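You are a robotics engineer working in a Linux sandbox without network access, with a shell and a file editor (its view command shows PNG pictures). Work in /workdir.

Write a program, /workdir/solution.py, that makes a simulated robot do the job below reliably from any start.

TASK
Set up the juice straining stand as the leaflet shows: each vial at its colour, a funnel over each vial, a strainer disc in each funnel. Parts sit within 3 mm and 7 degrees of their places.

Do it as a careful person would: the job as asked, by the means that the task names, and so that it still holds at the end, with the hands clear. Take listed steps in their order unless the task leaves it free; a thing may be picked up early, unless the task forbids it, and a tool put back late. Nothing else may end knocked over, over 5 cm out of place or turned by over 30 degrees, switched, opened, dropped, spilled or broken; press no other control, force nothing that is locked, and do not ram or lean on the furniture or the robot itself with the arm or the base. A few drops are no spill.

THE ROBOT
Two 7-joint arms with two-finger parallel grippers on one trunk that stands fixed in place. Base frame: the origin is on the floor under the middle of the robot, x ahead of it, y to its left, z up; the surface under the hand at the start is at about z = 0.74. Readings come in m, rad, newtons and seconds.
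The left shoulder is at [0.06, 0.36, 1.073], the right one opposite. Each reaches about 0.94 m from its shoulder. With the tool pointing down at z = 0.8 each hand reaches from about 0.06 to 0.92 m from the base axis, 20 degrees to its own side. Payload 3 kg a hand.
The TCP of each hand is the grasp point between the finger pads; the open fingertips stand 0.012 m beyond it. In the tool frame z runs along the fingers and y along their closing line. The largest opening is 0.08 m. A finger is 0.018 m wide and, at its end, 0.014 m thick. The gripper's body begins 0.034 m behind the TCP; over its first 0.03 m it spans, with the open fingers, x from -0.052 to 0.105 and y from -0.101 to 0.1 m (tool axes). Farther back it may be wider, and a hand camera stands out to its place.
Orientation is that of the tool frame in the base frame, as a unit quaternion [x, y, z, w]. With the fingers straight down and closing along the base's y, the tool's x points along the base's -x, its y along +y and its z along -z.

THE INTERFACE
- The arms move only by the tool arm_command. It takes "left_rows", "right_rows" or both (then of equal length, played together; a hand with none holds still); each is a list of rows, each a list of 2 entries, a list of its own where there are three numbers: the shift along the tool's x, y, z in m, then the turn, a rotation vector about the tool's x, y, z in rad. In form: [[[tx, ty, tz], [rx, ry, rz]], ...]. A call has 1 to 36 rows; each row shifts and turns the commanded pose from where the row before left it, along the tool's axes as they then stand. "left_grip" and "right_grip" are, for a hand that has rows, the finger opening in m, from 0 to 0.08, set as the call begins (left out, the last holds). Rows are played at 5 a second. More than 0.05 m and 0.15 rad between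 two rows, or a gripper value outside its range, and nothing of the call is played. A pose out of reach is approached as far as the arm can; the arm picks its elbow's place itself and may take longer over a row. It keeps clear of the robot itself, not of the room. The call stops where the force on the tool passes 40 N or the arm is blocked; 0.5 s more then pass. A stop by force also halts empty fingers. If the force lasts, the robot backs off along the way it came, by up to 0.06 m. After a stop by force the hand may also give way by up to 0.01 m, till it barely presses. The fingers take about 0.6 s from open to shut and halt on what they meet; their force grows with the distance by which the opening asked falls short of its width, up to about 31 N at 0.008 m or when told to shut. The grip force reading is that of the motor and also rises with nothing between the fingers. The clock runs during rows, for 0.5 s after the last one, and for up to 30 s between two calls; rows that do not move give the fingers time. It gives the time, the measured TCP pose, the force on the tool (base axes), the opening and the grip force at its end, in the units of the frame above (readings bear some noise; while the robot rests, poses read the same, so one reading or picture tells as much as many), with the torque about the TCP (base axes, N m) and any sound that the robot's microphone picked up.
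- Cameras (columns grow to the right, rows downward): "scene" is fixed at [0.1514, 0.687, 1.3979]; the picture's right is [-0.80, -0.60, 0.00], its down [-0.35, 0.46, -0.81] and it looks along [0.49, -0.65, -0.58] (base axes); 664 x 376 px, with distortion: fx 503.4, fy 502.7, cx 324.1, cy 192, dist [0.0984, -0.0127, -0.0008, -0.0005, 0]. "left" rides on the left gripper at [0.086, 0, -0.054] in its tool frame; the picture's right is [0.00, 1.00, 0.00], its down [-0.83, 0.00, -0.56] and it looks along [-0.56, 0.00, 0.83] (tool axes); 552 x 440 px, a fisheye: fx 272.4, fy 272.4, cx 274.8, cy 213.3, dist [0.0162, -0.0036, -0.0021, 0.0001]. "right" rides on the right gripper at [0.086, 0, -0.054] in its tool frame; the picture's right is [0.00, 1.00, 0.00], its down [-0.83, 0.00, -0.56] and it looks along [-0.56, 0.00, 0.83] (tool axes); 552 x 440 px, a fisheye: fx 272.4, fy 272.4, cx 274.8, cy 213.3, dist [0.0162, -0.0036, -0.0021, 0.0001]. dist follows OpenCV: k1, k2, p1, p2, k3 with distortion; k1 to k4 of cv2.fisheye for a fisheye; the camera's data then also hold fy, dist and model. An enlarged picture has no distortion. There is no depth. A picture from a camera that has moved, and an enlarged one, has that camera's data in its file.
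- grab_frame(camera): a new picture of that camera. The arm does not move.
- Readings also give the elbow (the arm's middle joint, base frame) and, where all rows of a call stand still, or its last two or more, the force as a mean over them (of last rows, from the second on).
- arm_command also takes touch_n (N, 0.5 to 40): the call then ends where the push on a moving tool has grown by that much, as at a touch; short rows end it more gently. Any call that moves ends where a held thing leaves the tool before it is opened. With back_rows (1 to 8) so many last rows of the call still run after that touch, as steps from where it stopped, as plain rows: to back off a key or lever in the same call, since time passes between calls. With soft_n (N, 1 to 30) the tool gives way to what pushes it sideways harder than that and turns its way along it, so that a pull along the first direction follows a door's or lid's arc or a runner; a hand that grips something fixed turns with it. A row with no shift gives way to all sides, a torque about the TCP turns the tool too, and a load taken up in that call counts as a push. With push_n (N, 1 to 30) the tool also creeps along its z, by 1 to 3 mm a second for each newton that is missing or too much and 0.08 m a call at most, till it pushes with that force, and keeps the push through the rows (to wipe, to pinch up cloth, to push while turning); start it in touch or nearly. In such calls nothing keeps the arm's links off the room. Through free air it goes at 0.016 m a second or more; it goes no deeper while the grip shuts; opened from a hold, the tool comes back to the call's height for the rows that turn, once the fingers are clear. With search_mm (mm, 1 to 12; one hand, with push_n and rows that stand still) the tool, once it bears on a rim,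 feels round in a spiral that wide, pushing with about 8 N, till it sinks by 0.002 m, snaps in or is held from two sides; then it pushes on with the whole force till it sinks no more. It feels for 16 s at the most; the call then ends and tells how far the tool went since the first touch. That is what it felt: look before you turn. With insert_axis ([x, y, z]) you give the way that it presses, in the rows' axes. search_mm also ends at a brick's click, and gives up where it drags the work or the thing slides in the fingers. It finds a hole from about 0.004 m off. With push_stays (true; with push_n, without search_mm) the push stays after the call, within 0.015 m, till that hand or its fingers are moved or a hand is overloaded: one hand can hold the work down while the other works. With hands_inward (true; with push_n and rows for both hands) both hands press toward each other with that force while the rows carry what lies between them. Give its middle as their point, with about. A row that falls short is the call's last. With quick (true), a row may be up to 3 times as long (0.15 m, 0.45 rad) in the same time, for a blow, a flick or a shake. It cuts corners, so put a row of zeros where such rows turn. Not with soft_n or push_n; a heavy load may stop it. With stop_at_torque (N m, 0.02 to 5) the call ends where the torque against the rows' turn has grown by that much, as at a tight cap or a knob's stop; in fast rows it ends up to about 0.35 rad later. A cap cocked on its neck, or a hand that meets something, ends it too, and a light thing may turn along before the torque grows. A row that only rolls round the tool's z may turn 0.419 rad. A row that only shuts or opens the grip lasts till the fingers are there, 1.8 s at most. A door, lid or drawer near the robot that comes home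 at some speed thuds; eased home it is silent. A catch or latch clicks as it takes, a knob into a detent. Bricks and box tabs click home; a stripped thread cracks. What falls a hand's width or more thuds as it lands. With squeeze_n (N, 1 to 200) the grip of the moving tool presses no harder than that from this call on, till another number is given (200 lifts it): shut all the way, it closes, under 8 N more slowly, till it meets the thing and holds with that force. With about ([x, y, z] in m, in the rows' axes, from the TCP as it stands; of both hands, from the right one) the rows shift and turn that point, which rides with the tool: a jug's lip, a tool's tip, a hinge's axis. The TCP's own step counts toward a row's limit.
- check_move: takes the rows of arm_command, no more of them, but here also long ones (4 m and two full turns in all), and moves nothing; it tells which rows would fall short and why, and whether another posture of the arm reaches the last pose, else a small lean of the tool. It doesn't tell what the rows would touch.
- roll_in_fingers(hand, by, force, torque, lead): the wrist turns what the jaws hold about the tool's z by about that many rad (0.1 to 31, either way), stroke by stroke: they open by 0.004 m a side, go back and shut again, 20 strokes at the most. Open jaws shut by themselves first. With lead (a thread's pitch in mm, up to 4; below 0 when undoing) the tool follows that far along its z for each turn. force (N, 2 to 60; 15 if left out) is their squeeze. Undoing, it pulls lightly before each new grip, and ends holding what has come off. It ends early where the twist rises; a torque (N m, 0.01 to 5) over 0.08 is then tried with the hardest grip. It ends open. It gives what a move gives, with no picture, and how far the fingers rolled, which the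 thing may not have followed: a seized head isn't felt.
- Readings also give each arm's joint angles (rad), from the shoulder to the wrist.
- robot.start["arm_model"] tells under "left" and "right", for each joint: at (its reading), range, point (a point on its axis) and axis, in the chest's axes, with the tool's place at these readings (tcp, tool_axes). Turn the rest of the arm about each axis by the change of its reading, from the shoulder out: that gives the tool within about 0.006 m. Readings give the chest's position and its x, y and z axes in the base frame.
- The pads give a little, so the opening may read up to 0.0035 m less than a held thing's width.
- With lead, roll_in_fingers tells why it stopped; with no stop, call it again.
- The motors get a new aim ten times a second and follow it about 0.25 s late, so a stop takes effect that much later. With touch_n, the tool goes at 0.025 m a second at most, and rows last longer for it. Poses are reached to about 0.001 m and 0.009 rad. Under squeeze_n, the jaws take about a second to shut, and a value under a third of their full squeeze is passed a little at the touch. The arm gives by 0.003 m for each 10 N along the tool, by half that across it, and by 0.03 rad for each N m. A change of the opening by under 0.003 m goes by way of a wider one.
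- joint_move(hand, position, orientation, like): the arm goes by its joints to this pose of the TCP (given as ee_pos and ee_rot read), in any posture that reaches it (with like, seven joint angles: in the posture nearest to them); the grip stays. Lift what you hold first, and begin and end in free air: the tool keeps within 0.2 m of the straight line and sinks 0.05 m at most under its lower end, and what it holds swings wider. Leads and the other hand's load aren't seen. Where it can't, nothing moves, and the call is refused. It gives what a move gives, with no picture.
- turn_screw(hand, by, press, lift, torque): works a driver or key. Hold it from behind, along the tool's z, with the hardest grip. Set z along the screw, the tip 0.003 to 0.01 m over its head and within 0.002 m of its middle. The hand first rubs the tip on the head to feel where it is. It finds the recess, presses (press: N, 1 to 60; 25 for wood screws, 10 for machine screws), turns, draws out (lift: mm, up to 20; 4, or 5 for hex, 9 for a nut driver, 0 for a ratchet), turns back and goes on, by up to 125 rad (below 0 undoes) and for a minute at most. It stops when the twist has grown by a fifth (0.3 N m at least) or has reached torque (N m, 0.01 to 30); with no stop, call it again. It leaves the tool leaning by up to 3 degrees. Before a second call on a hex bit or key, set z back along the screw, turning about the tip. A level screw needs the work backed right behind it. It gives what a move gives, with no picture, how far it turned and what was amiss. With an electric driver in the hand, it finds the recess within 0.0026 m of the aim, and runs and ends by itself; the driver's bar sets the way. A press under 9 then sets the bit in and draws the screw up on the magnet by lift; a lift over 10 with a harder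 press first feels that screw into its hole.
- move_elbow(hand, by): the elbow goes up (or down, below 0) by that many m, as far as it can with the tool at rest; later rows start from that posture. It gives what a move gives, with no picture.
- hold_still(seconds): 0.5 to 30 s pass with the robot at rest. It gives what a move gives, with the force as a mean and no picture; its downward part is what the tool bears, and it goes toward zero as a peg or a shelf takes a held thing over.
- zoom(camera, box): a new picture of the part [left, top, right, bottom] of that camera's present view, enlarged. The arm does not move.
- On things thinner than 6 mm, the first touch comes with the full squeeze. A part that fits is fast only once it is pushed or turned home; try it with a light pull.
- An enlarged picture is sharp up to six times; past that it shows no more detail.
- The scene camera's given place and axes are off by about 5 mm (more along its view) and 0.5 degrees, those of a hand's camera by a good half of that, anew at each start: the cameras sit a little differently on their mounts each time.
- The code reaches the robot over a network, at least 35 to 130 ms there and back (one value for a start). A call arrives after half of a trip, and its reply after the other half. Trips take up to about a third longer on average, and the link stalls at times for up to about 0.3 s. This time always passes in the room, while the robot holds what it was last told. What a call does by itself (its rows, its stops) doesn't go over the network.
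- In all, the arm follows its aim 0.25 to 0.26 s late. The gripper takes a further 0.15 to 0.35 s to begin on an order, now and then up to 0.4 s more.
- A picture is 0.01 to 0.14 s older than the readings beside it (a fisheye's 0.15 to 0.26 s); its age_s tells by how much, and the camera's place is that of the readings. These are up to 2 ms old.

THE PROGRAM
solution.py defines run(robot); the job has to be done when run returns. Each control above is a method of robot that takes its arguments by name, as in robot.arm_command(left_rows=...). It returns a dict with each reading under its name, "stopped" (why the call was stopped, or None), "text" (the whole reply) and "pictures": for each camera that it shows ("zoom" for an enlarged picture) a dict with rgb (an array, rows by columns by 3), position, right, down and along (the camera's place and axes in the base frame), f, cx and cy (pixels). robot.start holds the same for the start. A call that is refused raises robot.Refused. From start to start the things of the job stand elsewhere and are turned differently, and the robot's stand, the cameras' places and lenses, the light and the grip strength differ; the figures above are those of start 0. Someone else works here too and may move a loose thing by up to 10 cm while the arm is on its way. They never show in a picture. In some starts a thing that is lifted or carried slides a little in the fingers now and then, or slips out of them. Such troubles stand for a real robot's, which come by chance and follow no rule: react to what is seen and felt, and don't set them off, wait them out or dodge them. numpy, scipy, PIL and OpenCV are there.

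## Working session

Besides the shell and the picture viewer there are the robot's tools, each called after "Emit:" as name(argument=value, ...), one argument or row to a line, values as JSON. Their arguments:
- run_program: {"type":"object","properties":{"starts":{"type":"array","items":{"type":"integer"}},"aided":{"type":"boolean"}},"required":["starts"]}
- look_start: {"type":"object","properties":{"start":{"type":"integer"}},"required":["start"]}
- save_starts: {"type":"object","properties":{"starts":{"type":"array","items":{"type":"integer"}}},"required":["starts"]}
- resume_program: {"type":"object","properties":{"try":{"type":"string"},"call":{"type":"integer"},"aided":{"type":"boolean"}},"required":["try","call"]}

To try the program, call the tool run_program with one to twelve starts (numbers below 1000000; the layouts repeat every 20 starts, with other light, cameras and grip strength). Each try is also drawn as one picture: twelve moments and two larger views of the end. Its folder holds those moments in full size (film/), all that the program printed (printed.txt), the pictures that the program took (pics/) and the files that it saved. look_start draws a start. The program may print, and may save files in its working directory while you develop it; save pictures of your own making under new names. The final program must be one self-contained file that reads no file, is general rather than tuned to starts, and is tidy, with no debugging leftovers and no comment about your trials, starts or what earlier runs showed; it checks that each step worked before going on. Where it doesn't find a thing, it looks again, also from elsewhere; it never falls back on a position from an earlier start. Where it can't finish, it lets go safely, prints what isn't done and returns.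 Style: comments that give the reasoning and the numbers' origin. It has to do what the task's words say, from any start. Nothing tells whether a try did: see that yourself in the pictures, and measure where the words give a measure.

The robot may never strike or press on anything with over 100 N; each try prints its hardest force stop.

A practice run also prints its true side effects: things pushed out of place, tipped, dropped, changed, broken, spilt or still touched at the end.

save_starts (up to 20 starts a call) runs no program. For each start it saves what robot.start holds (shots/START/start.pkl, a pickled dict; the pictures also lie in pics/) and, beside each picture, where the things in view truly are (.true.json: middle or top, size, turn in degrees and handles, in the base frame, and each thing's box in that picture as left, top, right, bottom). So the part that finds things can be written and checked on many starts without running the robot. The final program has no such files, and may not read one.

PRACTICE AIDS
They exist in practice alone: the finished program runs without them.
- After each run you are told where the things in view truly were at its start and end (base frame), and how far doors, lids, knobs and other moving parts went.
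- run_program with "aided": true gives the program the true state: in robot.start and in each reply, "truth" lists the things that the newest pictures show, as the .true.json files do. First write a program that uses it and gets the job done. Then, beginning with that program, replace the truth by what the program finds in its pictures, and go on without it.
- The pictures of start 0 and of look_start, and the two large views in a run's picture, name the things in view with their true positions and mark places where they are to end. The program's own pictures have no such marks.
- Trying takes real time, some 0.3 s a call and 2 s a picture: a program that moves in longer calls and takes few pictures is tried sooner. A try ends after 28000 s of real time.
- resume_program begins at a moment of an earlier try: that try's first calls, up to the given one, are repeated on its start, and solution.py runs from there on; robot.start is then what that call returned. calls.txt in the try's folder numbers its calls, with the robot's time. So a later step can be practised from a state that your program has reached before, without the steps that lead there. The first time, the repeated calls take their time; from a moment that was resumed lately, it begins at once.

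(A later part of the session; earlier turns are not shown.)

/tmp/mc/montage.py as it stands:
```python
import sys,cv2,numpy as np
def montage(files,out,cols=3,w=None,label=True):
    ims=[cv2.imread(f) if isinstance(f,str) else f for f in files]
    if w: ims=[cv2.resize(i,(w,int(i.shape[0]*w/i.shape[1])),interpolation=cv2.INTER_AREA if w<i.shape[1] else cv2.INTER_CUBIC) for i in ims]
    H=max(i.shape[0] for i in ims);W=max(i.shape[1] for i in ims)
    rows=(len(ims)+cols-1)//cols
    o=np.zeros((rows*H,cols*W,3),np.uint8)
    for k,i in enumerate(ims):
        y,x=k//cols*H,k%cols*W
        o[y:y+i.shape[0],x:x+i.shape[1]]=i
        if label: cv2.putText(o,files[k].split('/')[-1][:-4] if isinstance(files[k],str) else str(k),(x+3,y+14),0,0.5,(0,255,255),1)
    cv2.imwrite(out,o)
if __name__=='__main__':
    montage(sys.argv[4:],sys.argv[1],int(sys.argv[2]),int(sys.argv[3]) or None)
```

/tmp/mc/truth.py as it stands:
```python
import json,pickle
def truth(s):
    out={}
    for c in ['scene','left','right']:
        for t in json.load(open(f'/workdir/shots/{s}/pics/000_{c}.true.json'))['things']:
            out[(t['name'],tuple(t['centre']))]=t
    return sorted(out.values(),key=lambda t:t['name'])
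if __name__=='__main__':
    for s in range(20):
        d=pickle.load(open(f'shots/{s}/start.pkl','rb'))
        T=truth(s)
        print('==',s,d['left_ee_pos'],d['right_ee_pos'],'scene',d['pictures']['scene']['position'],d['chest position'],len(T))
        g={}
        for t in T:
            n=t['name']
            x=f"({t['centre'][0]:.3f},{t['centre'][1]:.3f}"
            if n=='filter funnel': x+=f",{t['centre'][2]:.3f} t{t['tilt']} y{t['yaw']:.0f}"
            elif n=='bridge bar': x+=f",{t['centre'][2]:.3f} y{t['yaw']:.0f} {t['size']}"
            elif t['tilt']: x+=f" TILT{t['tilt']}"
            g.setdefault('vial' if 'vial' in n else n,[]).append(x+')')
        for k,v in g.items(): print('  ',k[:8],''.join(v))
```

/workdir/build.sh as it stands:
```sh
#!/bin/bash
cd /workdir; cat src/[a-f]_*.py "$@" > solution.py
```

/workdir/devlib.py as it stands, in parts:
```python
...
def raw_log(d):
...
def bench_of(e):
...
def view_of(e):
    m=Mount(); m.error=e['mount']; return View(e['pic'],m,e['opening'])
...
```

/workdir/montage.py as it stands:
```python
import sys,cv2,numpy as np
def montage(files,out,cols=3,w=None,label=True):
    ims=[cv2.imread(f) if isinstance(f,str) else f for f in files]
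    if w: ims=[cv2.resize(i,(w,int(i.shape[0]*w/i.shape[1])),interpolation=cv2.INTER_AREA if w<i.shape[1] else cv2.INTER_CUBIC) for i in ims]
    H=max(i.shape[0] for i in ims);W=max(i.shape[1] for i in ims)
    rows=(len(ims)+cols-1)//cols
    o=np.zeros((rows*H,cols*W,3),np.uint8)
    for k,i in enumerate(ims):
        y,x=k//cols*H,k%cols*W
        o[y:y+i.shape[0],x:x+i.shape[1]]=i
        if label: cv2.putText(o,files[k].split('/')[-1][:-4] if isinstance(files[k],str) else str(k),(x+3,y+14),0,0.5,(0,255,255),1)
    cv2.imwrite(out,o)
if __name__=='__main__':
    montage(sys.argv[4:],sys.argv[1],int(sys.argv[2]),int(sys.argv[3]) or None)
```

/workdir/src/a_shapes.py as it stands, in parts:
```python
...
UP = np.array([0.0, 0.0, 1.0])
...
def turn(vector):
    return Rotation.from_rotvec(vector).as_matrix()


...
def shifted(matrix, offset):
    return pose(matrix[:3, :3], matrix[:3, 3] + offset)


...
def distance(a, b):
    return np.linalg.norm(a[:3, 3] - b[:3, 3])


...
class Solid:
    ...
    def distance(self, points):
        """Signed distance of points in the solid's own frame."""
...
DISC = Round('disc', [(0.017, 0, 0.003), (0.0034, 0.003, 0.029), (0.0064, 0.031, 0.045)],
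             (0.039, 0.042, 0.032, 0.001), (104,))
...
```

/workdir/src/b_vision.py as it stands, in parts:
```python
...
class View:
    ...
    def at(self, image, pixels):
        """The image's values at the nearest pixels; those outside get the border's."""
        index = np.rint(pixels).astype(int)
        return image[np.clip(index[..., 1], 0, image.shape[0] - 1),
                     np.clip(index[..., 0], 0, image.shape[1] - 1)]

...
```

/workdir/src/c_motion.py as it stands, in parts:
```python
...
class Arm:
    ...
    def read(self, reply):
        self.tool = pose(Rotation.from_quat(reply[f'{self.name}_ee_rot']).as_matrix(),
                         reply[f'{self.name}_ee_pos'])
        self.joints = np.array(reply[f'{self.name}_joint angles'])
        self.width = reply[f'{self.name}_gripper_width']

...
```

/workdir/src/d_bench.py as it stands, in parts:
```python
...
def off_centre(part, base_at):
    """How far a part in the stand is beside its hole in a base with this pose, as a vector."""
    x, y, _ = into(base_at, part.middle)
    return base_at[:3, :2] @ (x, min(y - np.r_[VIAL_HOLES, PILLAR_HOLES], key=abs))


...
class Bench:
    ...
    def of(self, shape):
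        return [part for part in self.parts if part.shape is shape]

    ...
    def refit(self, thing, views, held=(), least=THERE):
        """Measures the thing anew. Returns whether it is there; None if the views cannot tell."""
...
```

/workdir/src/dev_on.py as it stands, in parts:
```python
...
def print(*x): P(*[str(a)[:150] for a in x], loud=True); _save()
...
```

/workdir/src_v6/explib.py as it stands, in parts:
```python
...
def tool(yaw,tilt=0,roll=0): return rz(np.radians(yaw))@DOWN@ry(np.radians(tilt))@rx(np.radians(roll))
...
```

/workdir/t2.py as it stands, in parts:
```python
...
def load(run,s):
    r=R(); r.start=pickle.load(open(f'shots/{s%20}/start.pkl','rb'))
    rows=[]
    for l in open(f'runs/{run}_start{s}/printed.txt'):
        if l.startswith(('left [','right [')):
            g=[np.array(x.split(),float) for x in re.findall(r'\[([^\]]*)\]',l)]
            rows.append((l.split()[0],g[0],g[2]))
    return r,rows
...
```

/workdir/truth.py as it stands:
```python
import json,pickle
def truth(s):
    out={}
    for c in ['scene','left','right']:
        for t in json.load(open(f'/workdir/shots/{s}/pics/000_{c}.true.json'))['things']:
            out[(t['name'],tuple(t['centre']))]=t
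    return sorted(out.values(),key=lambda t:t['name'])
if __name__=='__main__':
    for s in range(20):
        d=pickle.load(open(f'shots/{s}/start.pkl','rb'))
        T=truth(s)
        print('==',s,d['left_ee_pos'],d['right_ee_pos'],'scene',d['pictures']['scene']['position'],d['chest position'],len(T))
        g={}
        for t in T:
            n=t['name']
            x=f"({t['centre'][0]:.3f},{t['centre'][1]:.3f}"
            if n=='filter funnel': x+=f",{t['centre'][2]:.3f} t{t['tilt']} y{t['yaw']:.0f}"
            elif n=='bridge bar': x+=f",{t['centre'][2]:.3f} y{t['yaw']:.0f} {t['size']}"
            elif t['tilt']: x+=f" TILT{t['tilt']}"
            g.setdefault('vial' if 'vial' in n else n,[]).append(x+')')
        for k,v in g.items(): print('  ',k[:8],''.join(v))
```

Emit:
run_program(
  starts=[170,147,140,143,144,146,148,151,152,153],
)

```text
start 170: the program ran to its end; ended at 877 s after 514 calls; force stops 0; side effects: none; picture: runs/020_start170/film.png
truly, at the start (base frame, m): pillar middle [0.612, 0.395, 0.786], turned -116.0 degrees; pillar middle [0.656, 0.35, 0.786], turned -76.0 degrees; bridge bar middle [0.54, 0.113, 0.746], turned -90.0 degrees; red vial middle [0.521, 0.468, 0.771], turned -151.0 degrees; filter funnel middle [0.66, -0.164, 0.778], turned -90.0 degrees; strainer disc middle [0.579, -0.142, 0.762], turned 160.0 degrees; yellow vial middle [0.736, 0.315, 0.771], turned 105.0 degrees; filter funnel middle [0.66, -0.22, 0.778], turned -90.0 degrees; strainer disc middle [0.555, -0.236, 0.762], turned -60.0 degrees; green vial middle [0.576, 0.455, 0.771], turned 43.0 degrees; filter funnel middle [0.66, -0.276, 0.778], turned -90.0 degrees; strainer disc middle [0.663, -0.402, 0.762], turned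 -140.0 degrees; blue vial middle [0.586, 0.322, 0.771], turned -157.0 degrees; filter funnel middle [0.851, -0.094, 0.768], turned 133.0 degrees; strainer disc middle [0.492, -0.236, 0.762], turned 22.0 degrees; purple vial middle [0.66, 0.466, 0.771], turned -135.0 degrees
truly, at the end (base frame, m): pillar middle [0.659, -0.058, 0.794], turned -116.0 degrees; pillar middle [0.659, 0.258, 0.794], turned -75.0 degrees; bridge bar middle [0.659, 0.099, 0.83], turned -90.0 degrees; red vial middle [0.659, 0.213, 0.779], turned -151.0 degrees; filter funnel middle [0.659, 0.211, 0.836], turned -91.0 degrees; strainer disc middle [0.658, 0.211, 0.862], turned 160.0 degrees; yellow vial middle [0.659, 0.157, 0.779], turned 105.0 degrees; filter funnel middle [0.659, 0.1, 0.836], turned -87.0 degrees; strainer disc middle [0.66, 0.1, 0.862], turned -62.0 degrees; green vial middle [0.658, 0.1, 0.779], turned 43.0 degrees; filter funnel middle [0.659, 0.154, 0.836], turned -91.0 degrees; strainer disc middle [0.66, -0.013, 0.862], turned -140.0 degrees; blue vial middle [0.658, 0.045, 0.779], turned -158.0 degrees; filter funnel middle [0.659, -0.013, 0.836], turned 165.0 degrees; strainer disc middle [0.66, 0.044, 0.862], turned 20.0 degrees; purple vial middle [0.658, -0.011, 0.779], turned -135.0 degrees
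91 aside bar [0.54  0.112 0.752] lean 0 hd 152 -> bar [0.52  0.247 0.752] lean 0 hd 77 True
618 Taking stock: a disc is not where it was.
801 inspect 99 101 b(0.1 -0.6) f(-0.7 -0.4) f(-0.2 -1.3) f(-0.8 0.3) f(-0.8 -1.3) f(-0.9 -1.4) d(-1.4 -0.5) d(0.1 -0.8) d(-1.4 1.6) d(-1.1 -2.2) d(-2.0 -0.4)
872 inspect 107 109 b(0.1 -0.5) f(-0.6 -0.1) f(-0.2 -1.0) f(-0.1 0.5) f(-0.2 0.3) f(0.1 -0.6) d(-1.4 -0.4) d(0.2 -0.6) d(1.0 0.6) d(0.4 0.9) d(0.6 -0.0)
877 The stand is set up.
877 end real 873

start 147: the program ran to its end; ended at 885 s after 530 calls; force stops 0; side effects: none; picture: runs/020_start147/film.png
truly, at the start (base frame, m): pillar middle [0.537, 0.395, 0.786], turned -111.0 degrees; pillar middle [0.47, 0.351, 0.786], turned -70.0 degrees; bridge bar middle [0.501, 0.107, 0.746], turned -88.0 degrees; red vial middle [0.722, 0.506, 0.771], turned 168.0 degrees; filter funnel middle [0.61, -0.164, 0.778], turned -90.0 degrees; strainer disc middle [0.521, -0.143, 0.762], turned -93.0 degrees; yellow vial middle [0.672, 0.327, 0.771], turned -82.0 degrees; filter funnel middle [0.61, -0.22, 0.778], turned -90.0 degrees; strainer disc middle [0.537, -0.252, 0.762], turned -109.0 degrees; green vial middle [0.506, 0.447, 0.771], turned 81.0 degrees; filter funnel middle [0.61, -0.276, 0.778], turned -90.0 degrees; strainer disc middle [0.497, -0.393, 0.762], turned -144.0 degrees; blue vial middle [0.586, 0.371, 0.771], turned 128.0 degrees; filter funnel middle [0.67, -0.192, 0.778], turned -90.0 degrees; strainer disc middle [0.451, -0.226, 0.762], turned 125.0 degrees; purple vial middle [0.668, 0.468, 0.771], turned -46.0 degrees
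truly, at the end (base frame, m): pillar middle [0.609, 0.257, 0.794], turned -110.0 degrees; pillar middle [0.609, -0.059, 0.794], turned -70.0 degrees; bridge bar middle [0.609, 0.099, 0.83], turned -90.0 degrees; red vial middle [0.608, 0.212, 0.779], turned 168.0 degrees; filter funnel middle [0.608, 0.211, 0.836], turned -106.0 degrees; strainer disc middle [0.609, 0.211, 0.862], turned -94.0 degrees; yellow vial middle [0.608, 0.155, 0.779], turned -81.0 degrees; filter funnel middle [0.608, 0.043, 0.836], turned -86.0 degrees; strainer disc middle [0.609, 0.043, 0.862], turned -109.0 degrees; green vial middle [0.609, 0.101, 0.779], turned 82.0 degrees; filter funnel middle [0.609, 0.155, 0.836], turned -88.0 degrees; strainer disc middle [0.609, 0.156, 0.862], turned -139.0 degrees; blue vial middle [0.608, 0.044, 0.779], turned 129.0 degrees; filter funnel middle [0.609, 0.099, 0.836], turned -89.0 degrees; strainer disc middle [0.609, 0.099, 0.862], turned 125.0 degrees; purple vial middle [0.609, -0.012, 0.779], turned -46.0 degrees
88 aside bar [0.502 0.108 0.752] lean 0 hd -92 -> bar [0.457 0.025 0.752] lean 0 hd 47 True
777 inspect 95 97 b(-0.4 -0.8) f(-1.8 -0.5) f(-1.4 0.4) f(-1.1 -0.7) f(-0.9 0.2) f(1.2 -0.1) d(-1.9 0.1) d(-2.7 0.8) d(-2.0 -0.5) d(-2.1 0.6) d(2.2 0.2)
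880 inspect 107 109 b(-0.7 -1.0) f(-1.5 -0.5) f(-0.2 -0.2) f(-0.6 -1.0) f(-1.3 -0.1) f(-0.0 -0.5) d(-0.9 0.2) d(-0.8 0.4) d(-1.1 -0.9) d(-1.0 -0.1) d(-0.8 -0.1)
885 The stand is set up.
885 end real 855

start 140: the program ran to its end; ended at 949 s after 556 calls; force stops 0; side effects: none; picture: runs/020_start140/film.png
truly, at the start (base frame, m): pillar middle [0.595, 0.239, 0.786], turned -103.0 degrees; pillar middle [0.653, 0.388, 0.786], turned -118.0 degrees; bridge bar middle [0.842, 0.195, 0.746], turned -89.0 degrees; red vial middle [0.72, 0.383, 0.771], turned -176.0 degrees; filter funnel middle [0.713, -0.161, 0.761], turned 13.0 degrees; strainer disc middle [0.603, -0.134, 0.762], turned -91.0 degrees; yellow vial middle [0.696, 0.309, 0.771], turned -106.0 degrees; filter funnel middle [0.71, -0.27, 0.778], turned -90.0 degrees; strainer disc middle [0.539, -0.137, 0.762], turned -89.0 degrees; green vial middle [0.757, 0.45, 0.771], turned -66.0 degrees; filter funnel middle [0.74, -0.38, 0.768], turned 29.0 degrees; strainer disc middle [0.657, -0.439, 0.762], turned -2.0 degrees; blue vial middle [0.647, 0.261, 0.771], turned -93.0 degrees; filter funnel middle [0.77, -0.242, 0.778], turned -90.0 degrees; strainer disc middle [0.618, -0.205, 0.762], turned -41.0 degrees; purple vial middle [0.925, 0.346, 0.771], turned 89.0 degrees
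truly, at the end (base frame, m): pillar middle [0.709, 0.208, 0.794], turned -104.0 degrees; pillar middle [0.709, -0.108, 0.794], turned -102.0 degrees; bridge bar middle [0.708, 0.049, 0.83], turned -90.0 degrees; red vial middle [0.709, 0.161, 0.779], turned -176.0 degrees; filter funnel middle [0.709, 0.05, 0.836], turned 18.0 degrees; strainer disc middle [0.71, 0.105, 0.862], turned -90.0 degrees; yellow vial middle [0.708, 0.106, 0.779], turned -105.0 degrees; filter funnel middle [0.708, 0.162, 0.836], turned -104.0 degrees; strainer disc middle [0.709, 0.162, 0.862], turned -88.0 degrees; green vial middle [0.709, 0.049, 0.779], turned -66.0 degrees; filter funnel middle [0.708, -0.007, 0.836], turned 35.0 degrees; strainer disc middle [0.709, 0.05, 0.862], turned -3.0 degrees; blue vial middle [0.708, -0.006, 0.779], turned -92.0 degrees; filter funnel middle [0.709, 0.106, 0.836], turned -90.0 degrees; strainer disc middle [0.709, -0.006, 0.862], turned -42.0 degrees; purple vial middle [0.708, -0.061, 0.779], turned 29.0 degrees
90 identify funnel [ 0.712 -0.162  0.763] lean 49 hd 93 -> funnel [ 0.712 -0.162  0.762] lean 47 hd 93 0.78 [12, 13, 14] 6s
131 aside funnel [ 0.712 -0.162  0.762] lean 47 hd 93 -> funnel [ 0.71  -0.326  0.778] lean 0 hd -14 True
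558 Taking stock: a funnel is not where it was.
815 inspect 102 104 b(-0.4 -0.6) f(-1.9 -0.5) f(-1.4 -0.6) f(-1.6 -0.9) f(-1.3 -0.8) f(-1.0 -0.3) d(-2.0 0.3) d(-1.7 -0.5) d(-2.5 0.2) d(-2.9 -1.1) d(-2.6 -0.6)
908 inspect 112 114 b(-0.6 -0.5) f(-0.8 0.6) f(-1.7 -0.6) f(-0.3 0.7) f(-1.5 -0.5) f(-1.2 -0.1) d(-0.3 1.2) d(-1.9 -0.3) d(-0.4 0.5) d(-1.0 0.8) d(-0.3 0.5)
943 inspect 116 118 b(-0.7 -0.6) f(-0.4 0.6) f(-0.0 -0.1) f(0.1 0.5) f(-1.2 -0.6) f(-1.0 -0.1) d(0.3 1.0) d(0.4 -0.1) d(-0.1 0.4) d(-0.8 0.8) d(-0.2 0.9)
949 The stand is set up.
949 end real 908

start 143: the simulator could not run this start; take another

start 144: the program ran to its end; ended at 868 s after 517 calls; force stops 0; side effects: none; picture: runs/020_start144/film.png
truly, at the start (base frame, m): pillar middle [0.496, 0.279, 0.786], turned -63.0 degrees; pillar middle [0.542, 0.282, 0.786], turned -67.0 degrees; bridge bar middle [0.472, 0.071, 0.746], turned -93.0 degrees; red vial middle [0.54, 0.351, 0.771], turned 169.0 degrees; filter funnel middle [0.61, -0.214, 0.778], turned -90.0 degrees; strainer disc middle [0.505, -0.159, 0.762], turned -137.0 degrees; yellow vial middle [0.748, 0.205, 0.771], turned 70.0 degrees; filter funnel middle [0.61, -0.27, 0.778], turned -90.0 degrees; strainer disc middle [0.538, -0.287, 0.762], turned 62.0 degrees; green vial middle [0.673, 0.445, 0.771], turned -166.0 degrees; filter funnel middle [0.608, -0.378, 0.768], turned 132.0 degrees; strainer disc middle [0.482, -0.374, 0.762], turned -41.0 degrees; blue vial middle [0.611, 0.299, 0.771], turned -93.0 degrees; filter funnel middle [0.67, -0.242, 0.778], turned -90.0 degrees; strainer disc middle [0.504, -0.228, 0.762], turned -82.0 degrees; purple vial middle [0.71, 0.316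, 0.771], turned 78.0 degrees
truly, at the end (base frame, m): pillar middle [0.609, 0.208, 0.794], turned -64.0 degrees; pillar middle [0.609, -0.109, 0.794], turned -53.0 degrees; bridge bar middle [0.609, 0.05, 0.83], turned -90.0 degrees; red vial middle [0.608, 0.162, 0.779], turned 170.0 degrees; filter funnel middle [0.609, 0.105, 0.836], turned -93.0 degrees; strainer disc middle [0.609, 0.162, 0.862], turned -137.0 degrees; yellow vial middle [0.609, 0.107, 0.779], turned 70.0 degrees; filter funnel middle [0.609, -0.063, 0.836], turned -87.0 degrees; strainer disc middle [0.609, -0.008, 0.862], turned 63.0 degrees; green vial middle [0.608, 0.049, 0.779], turned -167.0 degrees; filter funnel middle [0.609, 0.05, 0.836], turned 147.0 degrees; strainer disc middle [0.608, 0.105, 0.862], turned -42.0 degrees; blue vial middle [0.608, -0.006, 0.779], turned -107.0 degrees; filter funnel middle [0.609, -0.007, 0.836], turned -97.0 degrees; strainer disc middle [0.609, 0.051, 0.862], turned -80.0 degrees; purple vial middle [0.608, -0.062, 0.779], turned 77.0 degrees
82 identify funnel [ 0.767 -0.345  0.762] lean 89 hd -39 -> funnel [ 0.767 -0.345  0.761] lean 90 hd -39 0.69 [12, 13, 14] 6s
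793 inspect 97 99 b(-0.2 -0.3) f(-1.1 -1.0) f(-0.4 -0.9) f(-0.2 0.2) f(-0.8 -0.4) f(-0.4 -0.5) d(-1.8 0.3) d(-1.5 -0.5) d(-0.2 1.3) d(-2.4 -0.1) d(-2.0 0.0)
863 inspect 105 107 b(-0.0 -0.1) f(-0.5 -0.6) f(-0.2 -0.8) f(-0.0 0.3) f(-0.3 -0.5) f(-0.0 -0.3) d(-0.4 0.6) d(-1.3 -0.4) d(0.1 1.5) d(0.0 -1.1) d(0.8 0.3)
868 The stand is set up.
868 end real 854

start 146: the program ran to its end; ended at 826 s after 499 calls; force stops 0; side effects: none; picture: runs/020_start146/film.png
truly, at the start (base frame, m): pillar middle [0.439, 0.294, 0.786], turned -92.0 degrees; pillar middle [0.441, 0.38, 0.786], turned -102.0 degrees; bridge bar middle [0.436, 0.08, 0.746], turned -97.0 degrees; red vial middle [0.643, 0.251, 0.771], turned 0.0 degrees; filter funnel middle [0.56, -0.214, 0.778], turned -90.0 degrees; strainer disc middle [0.492, -0.182, 0.762], turned -43.0 degrees; yellow vial middle [0.569, 0.289, 0.771], turned -90.0 degrees; filter funnel middle [0.56, -0.27, 0.778], turned -90.0 degrees; strainer disc middle [0.503, -0.251, 0.762], turned -76.0 degrees; green vial middle [0.548, 0.356, 0.771], turned -56.0 degrees; filter funnel middle [0.575, -0.387, 0.768], turned 120.0 degrees; strainer disc middle [0.464, -0.308, 0.762], turned -91.0 degrees; blue vial middle [0.498, 0.293, 0.771], turned -131.0 degrees; filter funnel middle [0.726, -0.193, 0.768], turned -177.0 degrees; strainer disc middle [0.402, -0.135, 0.762], turned 86.0 degrees; purple vial middle [0.639, 0.423, 0.771], turned 40.0 degrees
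truly, at the end (base frame, m): pillar middle [0.559, -0.109, 0.794], turned -92.0 degrees; pillar middle [0.559, 0.207, 0.794], turned -102.0 degrees; bridge bar middle [0.559, 0.049, 0.83], turned -90.0 degrees; red vial middle [0.559, 0.162, 0.779], turned 0.0 degrees; filter funnel middle [0.559, 0.105, 0.836], turned -94.0 degrees; strainer disc middle [0.559, 0.105, 0.862], turned -42.0 degrees; yellow vial middle [0.559, 0.106, 0.779], turned -90.0 degrees; filter funnel middle [0.559, -0.007, 0.836], turned -92.0 degrees; strainer disc middle [0.559, 0.049, 0.862], turned -76.0 degrees; green vial middle [0.558, 0.05, 0.779], turned -57.0 degrees; filter funnel middle [0.558, -0.063, 0.836], turned 121.0 degrees; strainer disc middle [0.559, -0.008, 0.862], turned -92.0 degrees; blue vial middle [0.559, -0.005, 0.779], turned -147.0 degrees; filter funnel middle [0.559, 0.048, 0.836], turned -178.0 degrees; strainer disc middle [0.56, 0.162, 0.862], turned 79.0 degrees; purple vial middle [0.558, -0.063, 0.779], turned 39.0 degrees
84 identify funnel [ 0.66  -0.333  0.758] lean 60 hd 15 -> funnel [ 0.66  -0.333  0.758] lean 60 hd 15 0.74 [12, 13, 14] 4s
738 inspect 95 97 b(-0.4 -0.9) f(-1.3 -0.5) f(-1.3 -0.7) f(0.2 -1.2) f(-1.2 -0.4) f(-1.0 -0.1) d(-2.2 -0.5) d(-2.6 -0.7) d(-0.7 0.0) d(-2.9 -0.3) d(-1.4 1.5)
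819 inspect 105 107 b(-0.2 -1.0) f(0.2 0.1) f(0.2 -0.2) f(0.5 -1.3) f(-0.0 -0.4) f(-0.1 -0.5) d(0.8 0.3) d(0.2 -0.8) d(-0.4 -0.0) d(0.4 -1.1) d(0.3 0.7)
826 The stand is set up.
826 end real 841

start 148: the program ran to its end; ended at 832 s after 534 calls; force stops 0; side effects: none; picture: runs/020_start148/film.png
truly, at the start (base frame, m): pillar middle [0.402, 0.282, 0.786], turned -63.0 degrees; pillar middle [0.451, 0.405, 0.786], turned -61.0 degrees; bridge bar middle [0.443, 0.054, 0.746], turned -99.0 degrees; red vial middle [0.62, 0.291, 0.771], turned -7.0 degrees; filter funnel middle [0.56, -0.214, 0.778], turned -90.0 degrees; strainer disc middle [0.489, -0.182, 0.762], turned -65.0 degrees; yellow vial middle [0.607, 0.343, 0.771], turned 8.0 degrees; filter funnel middle [0.56, -0.27, 0.778], turned -90.0 degrees; strainer disc middle [0.447, -0.279, 0.762], turned -152.0 degrees; green vial middle [0.684, 0.421, 0.771], turned 44.0 degrees; filter funnel middle [0.619, -0.435, 0.768], turned 50.0 degrees; strainer disc middle [0.446, -0.381, 0.762], turned -31.0 degrees; blue vial middle [0.479, 0.323, 0.771], turned -15.0 degrees; filter funnel middle [0.684, -0.246, 0.768], turned -108.0 degrees; strainer disc middle [0.426, -0.159, 0.762], turned 29.0 degrees; purple vial middle [0.664, 0.23, 0.771], turned 156.0 degrees
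truly, at the end (base frame, m): pillar middle [0.559, 0.208, 0.794], turned -63.0 degrees; pillar middle [0.559, -0.108, 0.794], turned -61.0 degrees; bridge bar middle [0.559, 0.05, 0.83], turned -90.0 degrees; red vial middle [0.559, 0.162, 0.779], turned -7.0 degrees; filter funnel middle [0.559, -0.006, 0.836], turned -105.0 degrees; strainer disc middle [0.559, 0.106, 0.862], turned -65.0 degrees; yellow vial middle [0.558, 0.106, 0.779], turned 8.0 degrees; filter funnel middle [0.558, 0.106, 0.836], turned -89.0 degrees; strainer disc middle [0.56, 0.05, 0.862], turned -151.0 degrees; green vial middle [0.558, 0.05, 0.779], turned 43.0 degrees; filter funnel middle [0.559, 0.162, 0.836], turned 50.0 degrees; strainer disc middle [0.56, -0.006, 0.862], turned -31.0 degrees; blue vial middle [0.558, -0.005, 0.779], turned -30.0 degrees; filter funnel middle [0.559, -0.063, 0.836], turned -139.0 degrees; strainer disc middle [0.559, 0.162, 0.862], turned 29.0 degrees; purple vial middle [0.558, -0.061, 0.779], turned 156.0 degrees
702 inspect 92 94 b(-0.3 0.6) f(-1.4 -0.1) f(-1.0 0.3) f(-1.0 -0.4) f(-1.0 -0.7) f(0.1 -0.5) d(-2.1 -0.4) d(-1.5 0.2) d(-2.6 -0.6) d(-1.9 -0.4) d(-0.7 0.1)
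763 inspect 100 102 b(-0.1 0.7) f(-0.5 0.8) f(-1.1 0.5) f(0.6 1.0) f(-0.3 -0.0) f(0.0 -0.4) d(-1.1 2.0) d(-1.6 0.7) d(0.3 1.8) d(0.0 0.3) d(-0.8 0.4)
823 inspect 108 110 b(-0.2 0.6) f(0.3 0.6) f(-0.9 0.6) f(0.9 0.9) f(-0.1 -0.2) f(0.1 -0.5) d(-0.3 1.1) d(-0.3 0.5) d(0.7 0.9) d(0.2 0.2) d(-0.7 0.2)
832 The stand is set up.
832 end real 790

start 151: the program ran to its end; ended at 912 s after 523 calls; force stops 0; side effects: none; picture: runs/020_start151/film.png
truly, at the start (base frame, m): pillar middle [0.648, 0.261, 0.786], turned -93.0 degrees; pillar middle [0.485, 0.315, 0.786], turned -92.0 degrees; bridge bar middle [0.511, 0.079, 0.746], turned -91.0 degrees; red vial middle [0.611, 0.326, 0.771], turned 11.0 degrees; filter funnel middle [0.66, -0.214, 0.778], turned -90.0 degrees; strainer disc middle [0.566, -0.192, 0.762], turned 150.0 degrees; yellow vial middle [0.759, 0.252, 0.771], turned -25.0 degrees; filter funnel middle [0.66, -0.27, 0.778], turned -90.0 degrees; strainer disc middle [0.601, -0.275, 0.762], turned 31.0 degrees; green vial middle [0.563, 0.403, 0.771], turned -21.0 degrees; filter funnel middle [0.629, -0.402, 0.768], turned 54.0 degrees; strainer disc middle [0.552, -0.399, 0.762], turned 178.0 degrees; blue vial middle [0.689, 0.361, 0.771], turned 72.0 degrees; filter funnel middle [0.821, -0.273, 0.768], turned 20.0 degrees; strainer disc middle [0.533, -0.129, 0.762], turned 174.0 degrees; purple vial middle [0.647, 0.417, 0.771], turned 120.0 degrees
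truly, at the end (base frame, m): pillar middle [0.659, 0.208, 0.794], turned -93.0 degrees; pillar middle [0.659, -0.108, 0.794], turned -92.0 degrees; bridge bar middle [0.659, 0.049, 0.83], turned -90.0 degrees; red vial middle [0.659, 0.161, 0.779], turned 11.0 degrees; filter funnel middle [0.659, 0.049, 0.836], turned -90.0 degrees; strainer disc middle [0.659, 0.05, 0.862], turned 150.0 degrees; yellow vial middle [0.658, 0.105, 0.779], turned -25.0 degrees; filter funnel middle [0.66, 0.106, 0.836], turned -89.0 degrees; strainer disc middle [0.659, -0.007, 0.862], turned 30.0 degrees; green vial middle [0.658, 0.05, 0.779], turned -21.0 degrees; filter funnel middle [0.659, -0.007, 0.836], turned 54.0 degrees; strainer disc middle [0.661, 0.106, 0.862], turned 178.0 degrees; blue vial middle [0.659, -0.006, 0.779], turned 86.0 degrees; filter funnel middle [0.658, -0.062, 0.836], turned 42.0 degrees; strainer disc middle [0.658, 0.162, 0.862], turned 170.0 degrees; purple vial middle [0.659, -0.063, 0.779], turned 135.0 degrees
82 identify funnel [ 0.717 -0.412  0.761] lean 88 hd -92 -> funnel [ 0.716 -0.411  0.762] lean 90 hd -91 0.68 [12, 13, 14] 4s
446 aside funnel [ 0.716 -0.411  0.761] lean 90 hd -91 -> funnel [ 0.793 -0.429  0.758] lean 57 hd -99 True
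492 Taking stock: a funnel is not where it was.
844 inspect 102 104 b(0.1 -0.8) f(-0.7 -0.5) f(-0.6 -0.8) f(-0.2 -0.4) f(-0.2 -1.3) f(-0.6 -0.3) d(-1.2 -0.0) d(-1.7 -0.6) d(-0.5 0.6) d(-0.5 -0.2) d(-2.2 -0.2)
870 inspect 106 108 b(0.2 -0.7) f(-0.7 -0.4) f(-0.6 -0.8) f(-0.1 -0.2) f(-0.1 -1.2) f(-0.3 -0.1) d(-1.3 0.2) d(-1.7 -0.5) d(-0.3 0.7) d(-0.4 0.0) d(0.8 0.0)
906 inspect 110 112 b(0.5 -0.9) f(-0.3 -0.5) f(0.7 -0.2) f(0.1 -0.5) f(-0.0 -1.4) f(-0.4 -0.3) d(-0.9 -0.1) d(1.6 0.3) d(-0.0 0.5) d(-0.3 -0.4) d(0.8 -0.4)
912 The stand is set up.
912 end real 873

start 152: the program ran to its end; ended at 910 s after 523 calls; force stops 0; side effects: none; picture: runs/020_start152/film.png
truly, at the start (base frame, m): pillar middle [0.516, 0.292, 0.786], turned -77.0 degrees; pillar middle [0.444, 0.34, 0.786], turned -56.0 degrees; bridge bar middle [0.467, 0.045, 0.746], turned -95.0 degrees; red vial middle [0.6, 0.376, 0.771], turned 24.0 degrees; filter funnel middle [0.61, -0.214, 0.778], turned -90.0 degrees; strainer disc middle [0.555, -0.195, 0.762], turned -96.0 degrees; yellow vial middle [0.725, 0.222, 0.771], turned 8.0 degrees; filter funnel middle [0.61, -0.27, 0.778], turned -90.0 degrees; strainer disc middle [0.552, -0.281, 0.762], turned -70.0 degrees; green vial middle [0.548, 0.479, 0.771], turned -17.0 degrees; filter funnel middle [0.61, -0.326, 0.778], turned -90.0 degrees; strainer disc middle [0.457, -0.349, 0.762], turned 50.0 degrees; blue vial middle [0.693, 0.27, 0.771], turned 177.0 degrees; filter funnel middle [0.801, -0.216, 0.768], turned -124.0 degrees; strainer disc middle [0.451, -0.213, 0.762], turned 112.0 degrees; purple vial middle [0.58, 0.31, 0.771], turned 142.0 degrees
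truly, at the end (base frame, m): pillar middle [0.609, -0.109, 0.794], turned -76.0 degrees; pillar middle [0.609, 0.207, 0.794], turned -56.0 degrees; bridge bar middle [0.609, 0.048, 0.83], turned -90.0 degrees; red vial middle [0.609, 0.163, 0.779], turned 25.0 degrees; filter funnel middle [0.61, 0.105, 0.836], turned -90.0 degrees; strainer disc middle [0.609, -0.062, 0.862], turned -94.0 degrees; yellow vial middle [0.609, 0.106, 0.779], turned 8.0 degrees; filter funnel middle [0.608, 0.049, 0.836], turned -90.0 degrees; strainer disc middle [0.61, 0.106, 0.862], turned -70.0 degrees; green vial middle [0.609, 0.05, 0.779], turned 34.0 degrees; filter funnel middle [0.61, -0.007, 0.836], turned -91.0 degrees; strainer disc middle [0.611, -0.006, 0.862], turned 50.0 degrees; blue vial middle [0.61, -0.006, 0.779], turned 177.0 degrees; filter funnel middle [0.61, -0.064, 0.836], turned -123.0 degrees; strainer disc middle [0.61, 0.162, 0.862], turned 111.0 degrees; purple vial middle [0.61, -0.062, 0.779], turned 155.0 degrees
86 identify vial [0.549 0.48  0.772] lean 0 hd 30 -> vial [0.548 0.479 0.772] lean 1 hd -93 0.77 [12, 13, 14] 8s
110 Taking stock: the left hand did not arrive: stopped in row 15 (left hand): the held thing left the tool; the commanded pose is now the measured one.
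161 identify vial [0.605 0.076 0.793] lean 1 hd -132 -> vial [0.605 0.076 0.791] lean 0 hd 95 0.68 [19, 20, 21] 9s
293 Taking stock: the left hand did not arrive: stopped in row 11 (left hand): the held thing left the tool; the commanded pose is now the measured one.
334 identify vial [0.613 0.283 0.754] lean 90 hd 39 -> vial [0.613 0.284 0.754] lean 90 hd 39 0.87 [42, 43, 44] 3s
869 inspect 111 113 b(-0.2 -1.1) f(-1.4 -0.4) f(0.5 -0.4) f(-1.0 -0.4) f(0.8 -0.5) f(0.6 -1.3) d(-2.7 -0.5) d(0.9 0.5) d(-1.7 0.4) d(1.1 0.6) d(0.0 0.3)
904 inspect 115 117 b(-0.0 -1.1) f(-0.6 0.0) f(0.6 -0.1) f(-0.9 -0.2) f(0.9 -0.2) f(0.8 -1.1) d(0.3 0.9) d(0.9 0.7) d(-1.5 0.6) d(1.3 0.7) d(0.3 0.3)
910 The stand is set up.
910 end real 884

start 153: the program ran to its end; ended at 970 s after 507 calls; force stops 0; side effects: none; picture: runs/020_start153/film.png
truly, at the start (base frame, m): pillar middle [0.572, 0.217, 0.786], turned -73.0 degrees; pillar middle [0.498, 0.354, 0.786], turned -98.0 degrees; bridge bar middle [0.77, 0.162, 0.746], turned -92.0 degrees; red vial middle [0.624, 0.385, 0.771], turned -157.0 degrees; filter funnel middle [0.656, -0.162, 0.761], turned 6.0 degrees; strainer disc middle [0.549, -0.085, 0.762], turned 96.0 degrees; yellow vial middle [0.689, 0.28, 0.771], turned -117.0 degrees; filter funnel middle [0.66, -0.27, 0.778], turned -90.0 degrees; strainer disc middle [0.518, -0.145, 0.762], turned -98.0 degrees; green vial middle [0.678, 0.567, 0.771], turned 33.0 degrees; filter funnel middle [0.706, -0.407, 0.768], turned 92.0 degrees; strainer disc middle [0.604, -0.363, 0.762], turned 37.0 degrees; blue vial middle [0.514, 0.283, 0.771], turned 143.0 degrees; filter funnel middle [0.773, -0.205, 0.757], turned -88.0 degrees; strainer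 disc middle [0.542, -0.234, 0.762], turned -86.0 degrees; purple vial middle [0.678, 0.344, 0.771], turned -178.0 degrees
truly, at the end (base frame, m): pillar middle [0.659, 0.207, 0.794], turned -73.0 degrees; pillar middle [0.659, -0.109, 0.794], turned -83.0 degrees; bridge bar middle [0.659, 0.048, 0.83], turned -90.0 degrees; red vial middle [0.658, 0.162, 0.779], turned -157.0 degrees; filter funnel middle [0.658, 0.105, 0.836], turned 15.0 degrees; strainer disc middle [0.66, 0.16, 0.862], turned 97.0 degrees; yellow vial middle [0.659, 0.105, 0.779], turned -117.0 degrees; filter funnel middle [0.658, 0.049, 0.836], turned -91.0 degrees; strainer disc middle [0.659, 0.104, 0.862], turned -99.0 degrees; green vial middle [0.658, 0.05, 0.779], turned 33.0 degrees; filter funnel middle [0.659, -0.007, 0.836], turned 92.0 degrees; strainer disc middle [0.658, 0.048, 0.862], turned 37.0 degrees; blue vial middle [0.658, -0.006, 0.779], turned 143.0 degrees; filter funnel middle [0.659, 0.161, 0.836], turned -105.0 degrees; strainer disc middle [0.66, -0.007, 0.862], turned -86.0 degrees; purple vial middle [0.659, -0.061, 0.779], turned -177.0 degrees
94 identify funnel [ 0.657 -0.163  0.762] lean 49 hd 86 -> funnel [ 0.656 -0.162  0.761] lean 47 hd 85 0.76 [12, 13, 14] 12s
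116 identify funnel [ 0.774 -0.205  0.758] lean 59 hd 2 -> funnel [ 0.774 -0.205  0.758] lean 60 hd 3 0.71 [15, 16, 17] 4s
116 aside bar [0.771 0.162 0.752] lean 0 hd 21 -> bar [0.771 0.162 0.752] lean 0 hd 21 False
165 aside funnel [ 0.656 -0.162  0.762] lean 47 hd 85 -> funnel [ 0.661 -0.215  0.778] lean 0 hd -6 True
429 aside bar [0.77  0.162 0.752] lean 0 hd 21 -> bar [0.77  0.162 0.752] lean 0 hd 21 False
485 push bar [0.77  0.162 0.752] lean 0 hd 21 True
928 inspect 105 107 b(-0.4 -1.2) f(-1.0 0.1) f(-1.1 -0.9) f(-1.1 -0.9) f(-0.1 -0.2) f(0.0 -0.9) d(-2.2 -0.3) d(-0.5 -1.5) d(-1.4 -0.9) d(-0.0 -0.1) d(0.4 -0.1)
964 inspect 109 111 b(-0.2 -1.2) f(-0.1 -0.7) f(-1.0 -0.9) f(-1.0 -0.9) f(0.0 -0.2) f(0.2 -0.9) d(0.8 -1.1) d(-0.2 -1.4) d(-1.0 -1.0) d(0.2 -0.1) d(0.6 -0.1)
970 The stand is set up.
970 end real 903
```

```bash
cd /workdir; export OMP_NUM_THREADS=1 OPENBLAS_NUM_THREADS=1; ./build.sh; cp -r src src_v7; cat > t63.py <<'EOF'
from devlib import *
import re
np.set_printoptions(precision=1)
R=[];C=[]
for d_ in sorted(glob.glob('runs/019_*')+glob.glob('runs/020_*')):
    if not os.path.exists(d_+'/log.pkl'): continue
    L=raw_log(d_[5:]); txt=open(d_+'/dbg.txt').read()
    m=re.search(r'inspect (\d+) (\d+) .* d\(',txt)
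    if not m or int(m[2])>=len(L): continue
    F=bench_of(L[int(m[2])]); txt=txt[:m.start()]; r0=len(R)
    for m in re.finditer(r'moved \((.*?)\).*\n(?:.*refit.*\n)*.*placed disc .* view (\d+)',txt):
        n=int(m[2])-1; mv=np.array(m[1].split(),float)*1e-3; e=L[n]; v=view_of(e); B=bench_of(e); d=B.parts[-1]
        fin=min(F.of(DISC),key=lambda p:distance(p.at,d.at)); f=d.bearer; f0=f.at[:3,3].copy()
        B.refit(f,[v]); B.refit(d,[v])
        ax=turn(np.arctan2(-v.tool[0,1],v.tool[1,1])*UP)
        g=lambda p:((p+mv*[1,1,0]-fin.at[:3,3])@ax*1e3)
        h1=v.tool@np.linalg.inv(e['held'][0][1]); h0=v.tool@np.linalg.inv(L[n-1]['held'][0][1])
        R.append(np.r_[g(d.at[:3,3])[:2],g(h1[:3,3]),g(h0[:3,3]),np.degrees(h0[:3,2]@ax)[0],np.degrees(h1[:3,2]@ax)[0],(mv@ax*1e3)[:2],(off_centre(fin,F.base.at)@ax*1e3)[:2],((f0-f.at[:3,3])@ax*1e3)[0]])
        C.append((L[n-2:n+2],mv,fin.at))
    print(d_,np.mean(R[r0:],0))
R=np.array(R); np.set_printoptions(precision=2); print('fit xy|held xyz|pick xyz|lean pick, held|mv|final|aim funnel'); print(R.mean(0)); print(R.std(0)); print(np.corrcoef(R.T)[[0,2,5]])
pickle.dump(C[::2],open('/tmp/discs.pkl','wb'))
EOF
python t63.py; sed -n '/^class Round/,/^class Plate/p' src/a_shapes.py
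```

```text
runs/019_start141 [ 0.6  0.   0.8 -0.2  0.2  0.7 -0.8  0.6  0.9 -0.1 -0.6  0.8 -1.  -0.   0.2]
runs/019_start142 [ 1.1  0.8  1.   0.2  0.7  0.4 -0.1  0.7  0.9 -0.1 -1.4  0.9 -1.4 -0.6  0.3]
runs/019_start145 [ 1.   0.2  0.7 -0.2  0.7  0.1 -0.6  0.8  1.1 -0.  -1.1  1.  -1.7 -0.   0.8]
runs/019_start149 [ 0.7  1.2  1.   0.6  0.4  0.2  0.3  0.6  0.8 -0.1  0.1 -0.1 -0.9 -1.   0.2]
runs/019_start150 [ 1.3  0.4  1.4  0.2  0.5  0.8 -0.1  0.5  0.8 -0.1  0.9  1.3 -0.5  0.5 -0.4]
runs/019_start157 [ 0.7 -0.2  0.9  0.   0.4  0.4 -0.2  0.6  1.3  0.1 -1.4  0.6 -1.3  0.2  0.6]
runs/020_start140 [ 2.4  0.1  2.  -0.4  0.4  0.9 -0.6  0.6  1.  -0.1 -0.9  0.8 -2.3 -0.3  1. ]
runs/020_start144 [ 0.6  0.2  1.1 -0.1  0.   0.4 -0.1  0.6  1.1  0.1 -0.6  0.7 -1.6  0.2  0.9]
runs/020_start146 [ 1.2  0.3  1.  -0.3  0.7  0.5 -0.4  0.7  0.8  0.  -1.4  0.6 -2.  -0.   0.4]
runs/020_start147 [ 1.9  0.2  0.6 -0.1  1.2  0.2 -0.6  0.5  1.2  0.  -1.5  0.7 -1.3  0.2 -0.8]
runs/020_start148 [ 1.3  0.1  1.4 -0.4  0.3  0.5 -1.2  0.9  1.3  0.  -1.  -0.2 -1.8 -0.2  1. ]
runs/020_start151 [ 1.2 -0.4  0.9 -0.7  0.9  0.8 -0.6  0.4  0.7 -0.1 -0.3  0.7 -1.2 -0.1  0.2]
runs/020_start152 [ 0.6  0.4  1.1  0.1  0.7  1.   0.1  0.5  0.4 -0.1  0.   1.  -0.5  0.3  0.1]
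runs/020_start153 [ 1.   0.5  1.3  0.   0.9  1.2  0.1  0.5  0.2 -0.3  0.1 -0.  -0.7 -0.6 -0. ]
runs/020_start170 [ 1.3  0.8  1.1  0.4  1.   0.9  0.2  0.6  0.8 -0.   0.8  0.7 -1.   0.5 -0.4]
fit xy|held xyz|pick xyz|lean pick, held|mv|final|aim funnel
[ 1.13  0.3   1.09 -0.05  0.6   0.6  -0.32  0.6   0.88 -0.04 -0.56  0.63 -1.27 -0.07  0.26]
[0.89 0.68 0.64 0.58 0.54 0.75 0.63 0.41 0.78 0.18 1.26 0.79 1.09 0.75 0.87]
[[ 1.    0.01  0.69 -0.05  0.08  0.38 -0.04  0.08  0.39  0.1  -0.31 -0.05 -0.54 -0.25 -0.09]
 [ 0.69 -0.01  1.   -0.02 -0.35  0.64  0.03 -0.12  0.12 -0.11  0.02 -0.18 -0.37 -0.15  0.02]
 [ 0.38 -0.05  0.64 -0.03  0.14  1.    0.11 -0.47 -0.42 -0.24  0.24 -0.13  0.18  0.02 -0.47]]
class Round(Solid):
    """A turned part. Its frame stands at its foot, with z along its axis.

    grips: heights for the middle of the pads, best first. leans: degrees from upright in which
    it lies by itself. bore: inner radius of an open top.
    """

    def __init__(self, name, cylinders, grips, leans, bore=0.0):
        super().__init__(cylinders=cylinders)
        self.name, self.leans, self.height = name, leans, cylinders[-1][2]
        self.grips = [(height * UP, 2 * radius) for height in grips
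                      for radius, bottom, top in cylinders if bottom < height <= top]
        self.middle = self.height / 2 * UP
        self.cloud = self.surface(0.005)
        self.rings = [circle(z * UP, r, 0.0025) for r, low, high in cylinders for z in (low, high)]
        if bore:
            self.rings.append(circle(self.height * UP, bore, 0.004))
        # 40 rows of the outline as seen from 0.3 m off, every 5 degrees from the axis.
        outlines = [self.outline(self.middle + turn([0, angle, 0]) @ (0.3 * UP))
                    for angle in np.radians(np.arange(0, 181, 5))]
        self.sketches = np.array([rows[np.arange(40) * len(rows) // 40] for rows in outlines])

    def outline(self, eye):
        rows = list(self.rings)
        reach, bearing = np.hypot(eye[0], eye[1]), np.arctan2(eye[1], eye[0])
        for radius, bottom, top in self.cylinders:
            if reach > 1.5 * radius:  # the flanks are where the lines of sight graze
                for side in (-1, 1):
                    angle = bearing + side * np.arccos(radius / reach)
                    x, y = radius * np.cos(angle), radius * np.sin(angle)
                    rows.append(line((x, y, bottom), (x, y, top), 0.0025))
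        rows = np.vstack(rows)
        return rows[~self.hides(rows[:, :3], eye, -0.0003)]

    def sketch(self, middles, axes, eye):
        """The points and tangents of rough outlines, for many poses at once."""
        sight = unit(eye - middles)
        cosine = (sight * axes).sum(1, keepdims=True)
        across = unit(sight - cosine * axes)
        frames = np.stack([across, np.cross(axes, across), axes], 1)
        rows = self.sketches[np.rint(np.degrees(np.arccos(cosine[:, 0])) / 5).astype(int)]
        return middles[:, None] + (rows[..., :3] - self.middle) @ frames, rows[..., 3:] @ frames


class Plate(Solid):
```

```bash
cd /workdir; export OMP_NUM_THREADS=1 OPENBLAS_NUM_THREADS=1; grep -h "inspect.* f(" runs/019_*/dbg.txt runs/020_*/dbg.txt | grep -v " d(" | cut -c8-; cat > t64.py <<'EOF'
from devlib import *
np.set_printoptions(precision=2)
R=[]
for L,mv,fin in pickle.load(open('/tmp/discs.pkl','rb')):
    e=L[2]; v=view_of(e); r=[]; ax=turn(np.arctan2(-v.tool[0,1],v.tool[1,1])*UP)
    g=lambda p:((p+mv*[1,1,0]-fin[:3,3])@ax*1e3)[:2]
    h1=v.tool@np.linalg.inv(e['held'][0][1]); h0=v.tool@np.linalg.inv(L[1]['held'][0][1])
    for dz,start in ((0,0),(.3,0),(.6,0),(.6,1),(None,1),(None,2)):
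        B=bench_of(e); d=B.parts[-1]; B.refit(d.bearer,[v])
        if dz is None: d.at=(h1 if start==1 else h0).copy()
        else:
            d.at=shifted(d.at,dz*1e-3*UP)
            if start: d.at[:2,3]=h1[:2,3]
        B.refit(d,[v]); r+=list(g(d.at[:3,3]))
    R.append(r)
R=np.array(R); print(R.mean(0)); print(R.std(0))
EOF
python t64.py
```

```text
inspect 70 74 b(-0.3 -0.2) f(0.2 -1.0) f(0.5 -0.8) f(0.4 -0.9) f(-0.2 -0.9) f(0.7 -0.7)
inspect 73 77 b(-0.1 -1.4) f(0.1 -0.6) f(0.6 -1.4) f(0.8 -1.5) f(0.4 -1.9) f(-0.4 -1.8)
inspect 74 78 b(-0.4 -0.6) f(0.2 -1.2) f(0.5 -1.3) f(0.4 -1.2) f(-0.2 -1.4) f(0.2 -1.1)
inspect 73 77 b(-0.4 0.4) f(-1.7 0.2) f(-0.1 -0.3) f(0.5 -0.6) f(0.7 0.4) f(-0.5 1.0)
inspect 73 77 b(-0.5 -0.7) f(0.2 -0.9) f(-0.1 -1.5) f(0.2 -1.5) f(-0.8 -1.6) f(-0.2 -1.7)
inspect 83 87 b(-0.1 -0.9) f(0.3 -1.0) f(0.2 -1.5) f(-0.5 -1.6) f(-0.2 -1.5) f(0.4 -0.5)
inspect 80 82 b(-0.7 -0.4) f(-0.5 -0.9) f(-0.3 -1.0) f(0.4 -1.2) f(0.4 -1.0) f(0.3 -0.5)
inspect 96 98 b(-0.1 -1.2) f(-0.5 -0.1) f(-0.1 -0.5) f(-0.1 -1.4) f(-0.4 -1.7) f(-0.8 -2.1)
inspect 73 75 b(-0.5 -0.1) f(-1.4 -0.9) f(0.3 -0.6) f(-0.4 -0.4) f(0.6 0.3) f(1.0 -0.7)
inspect 73 75 b(-0.1 -1.1) f(0.5 -0.4) f(0.7 -1.6) f(0.7 -1.4) f(0.7 -1.8) f(0.8 -1.8)
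inspect 73 75 b(-0.5 -0.9) f(0.2 0.7) f(-0.7 -1.3) f(-1.1 -1.3) f(-0.7 -1.4) f(-0.9 -1.7)
inspect 70 72 b(-0.1 0.8) f(0.4 0.2) f(-0.7 0.3) f(-0.1 0.1) f(0.3 0.7) f(0.1 -0.1)
inspect 80 82 b(0.0 -0.6) f(1.0 -1.2) f(-0.3 -1.2) f(-0.5 -1.3) f(-0.4 -1.1) f(0.9 -1.4)
inspect 89 91 b(-0.1 -1.2) f(0.1 -1.9) f(-0.9 -1.5) f(-0.1 -2.0) f(-0.4 -1.7) f(0.4 -1.9)
inspect 83 85 b(-0.4 -1.2) f(0.1 0.2) f(0.6 -0.6) f(0.1 -0.4) f(-0.1 -0.2) f(0.5 -1.1)
inspect 73 75 b(0.1 -1.2) f(0.7 -1.5) f(0.2 -1.8) f(0.1 -1.8) f(-0.1 -2.0) f(-0.1 -2.3)
[ 1.09  0.33  0.65  0.31  0.24  0.28  0.28  0.38  0.42  0.3  -0.09  0.38]
[0.86 0.58 0.86 0.61 0.85 0.64 0.87 0.57 1.21 0.52 1.11 0.56]
```

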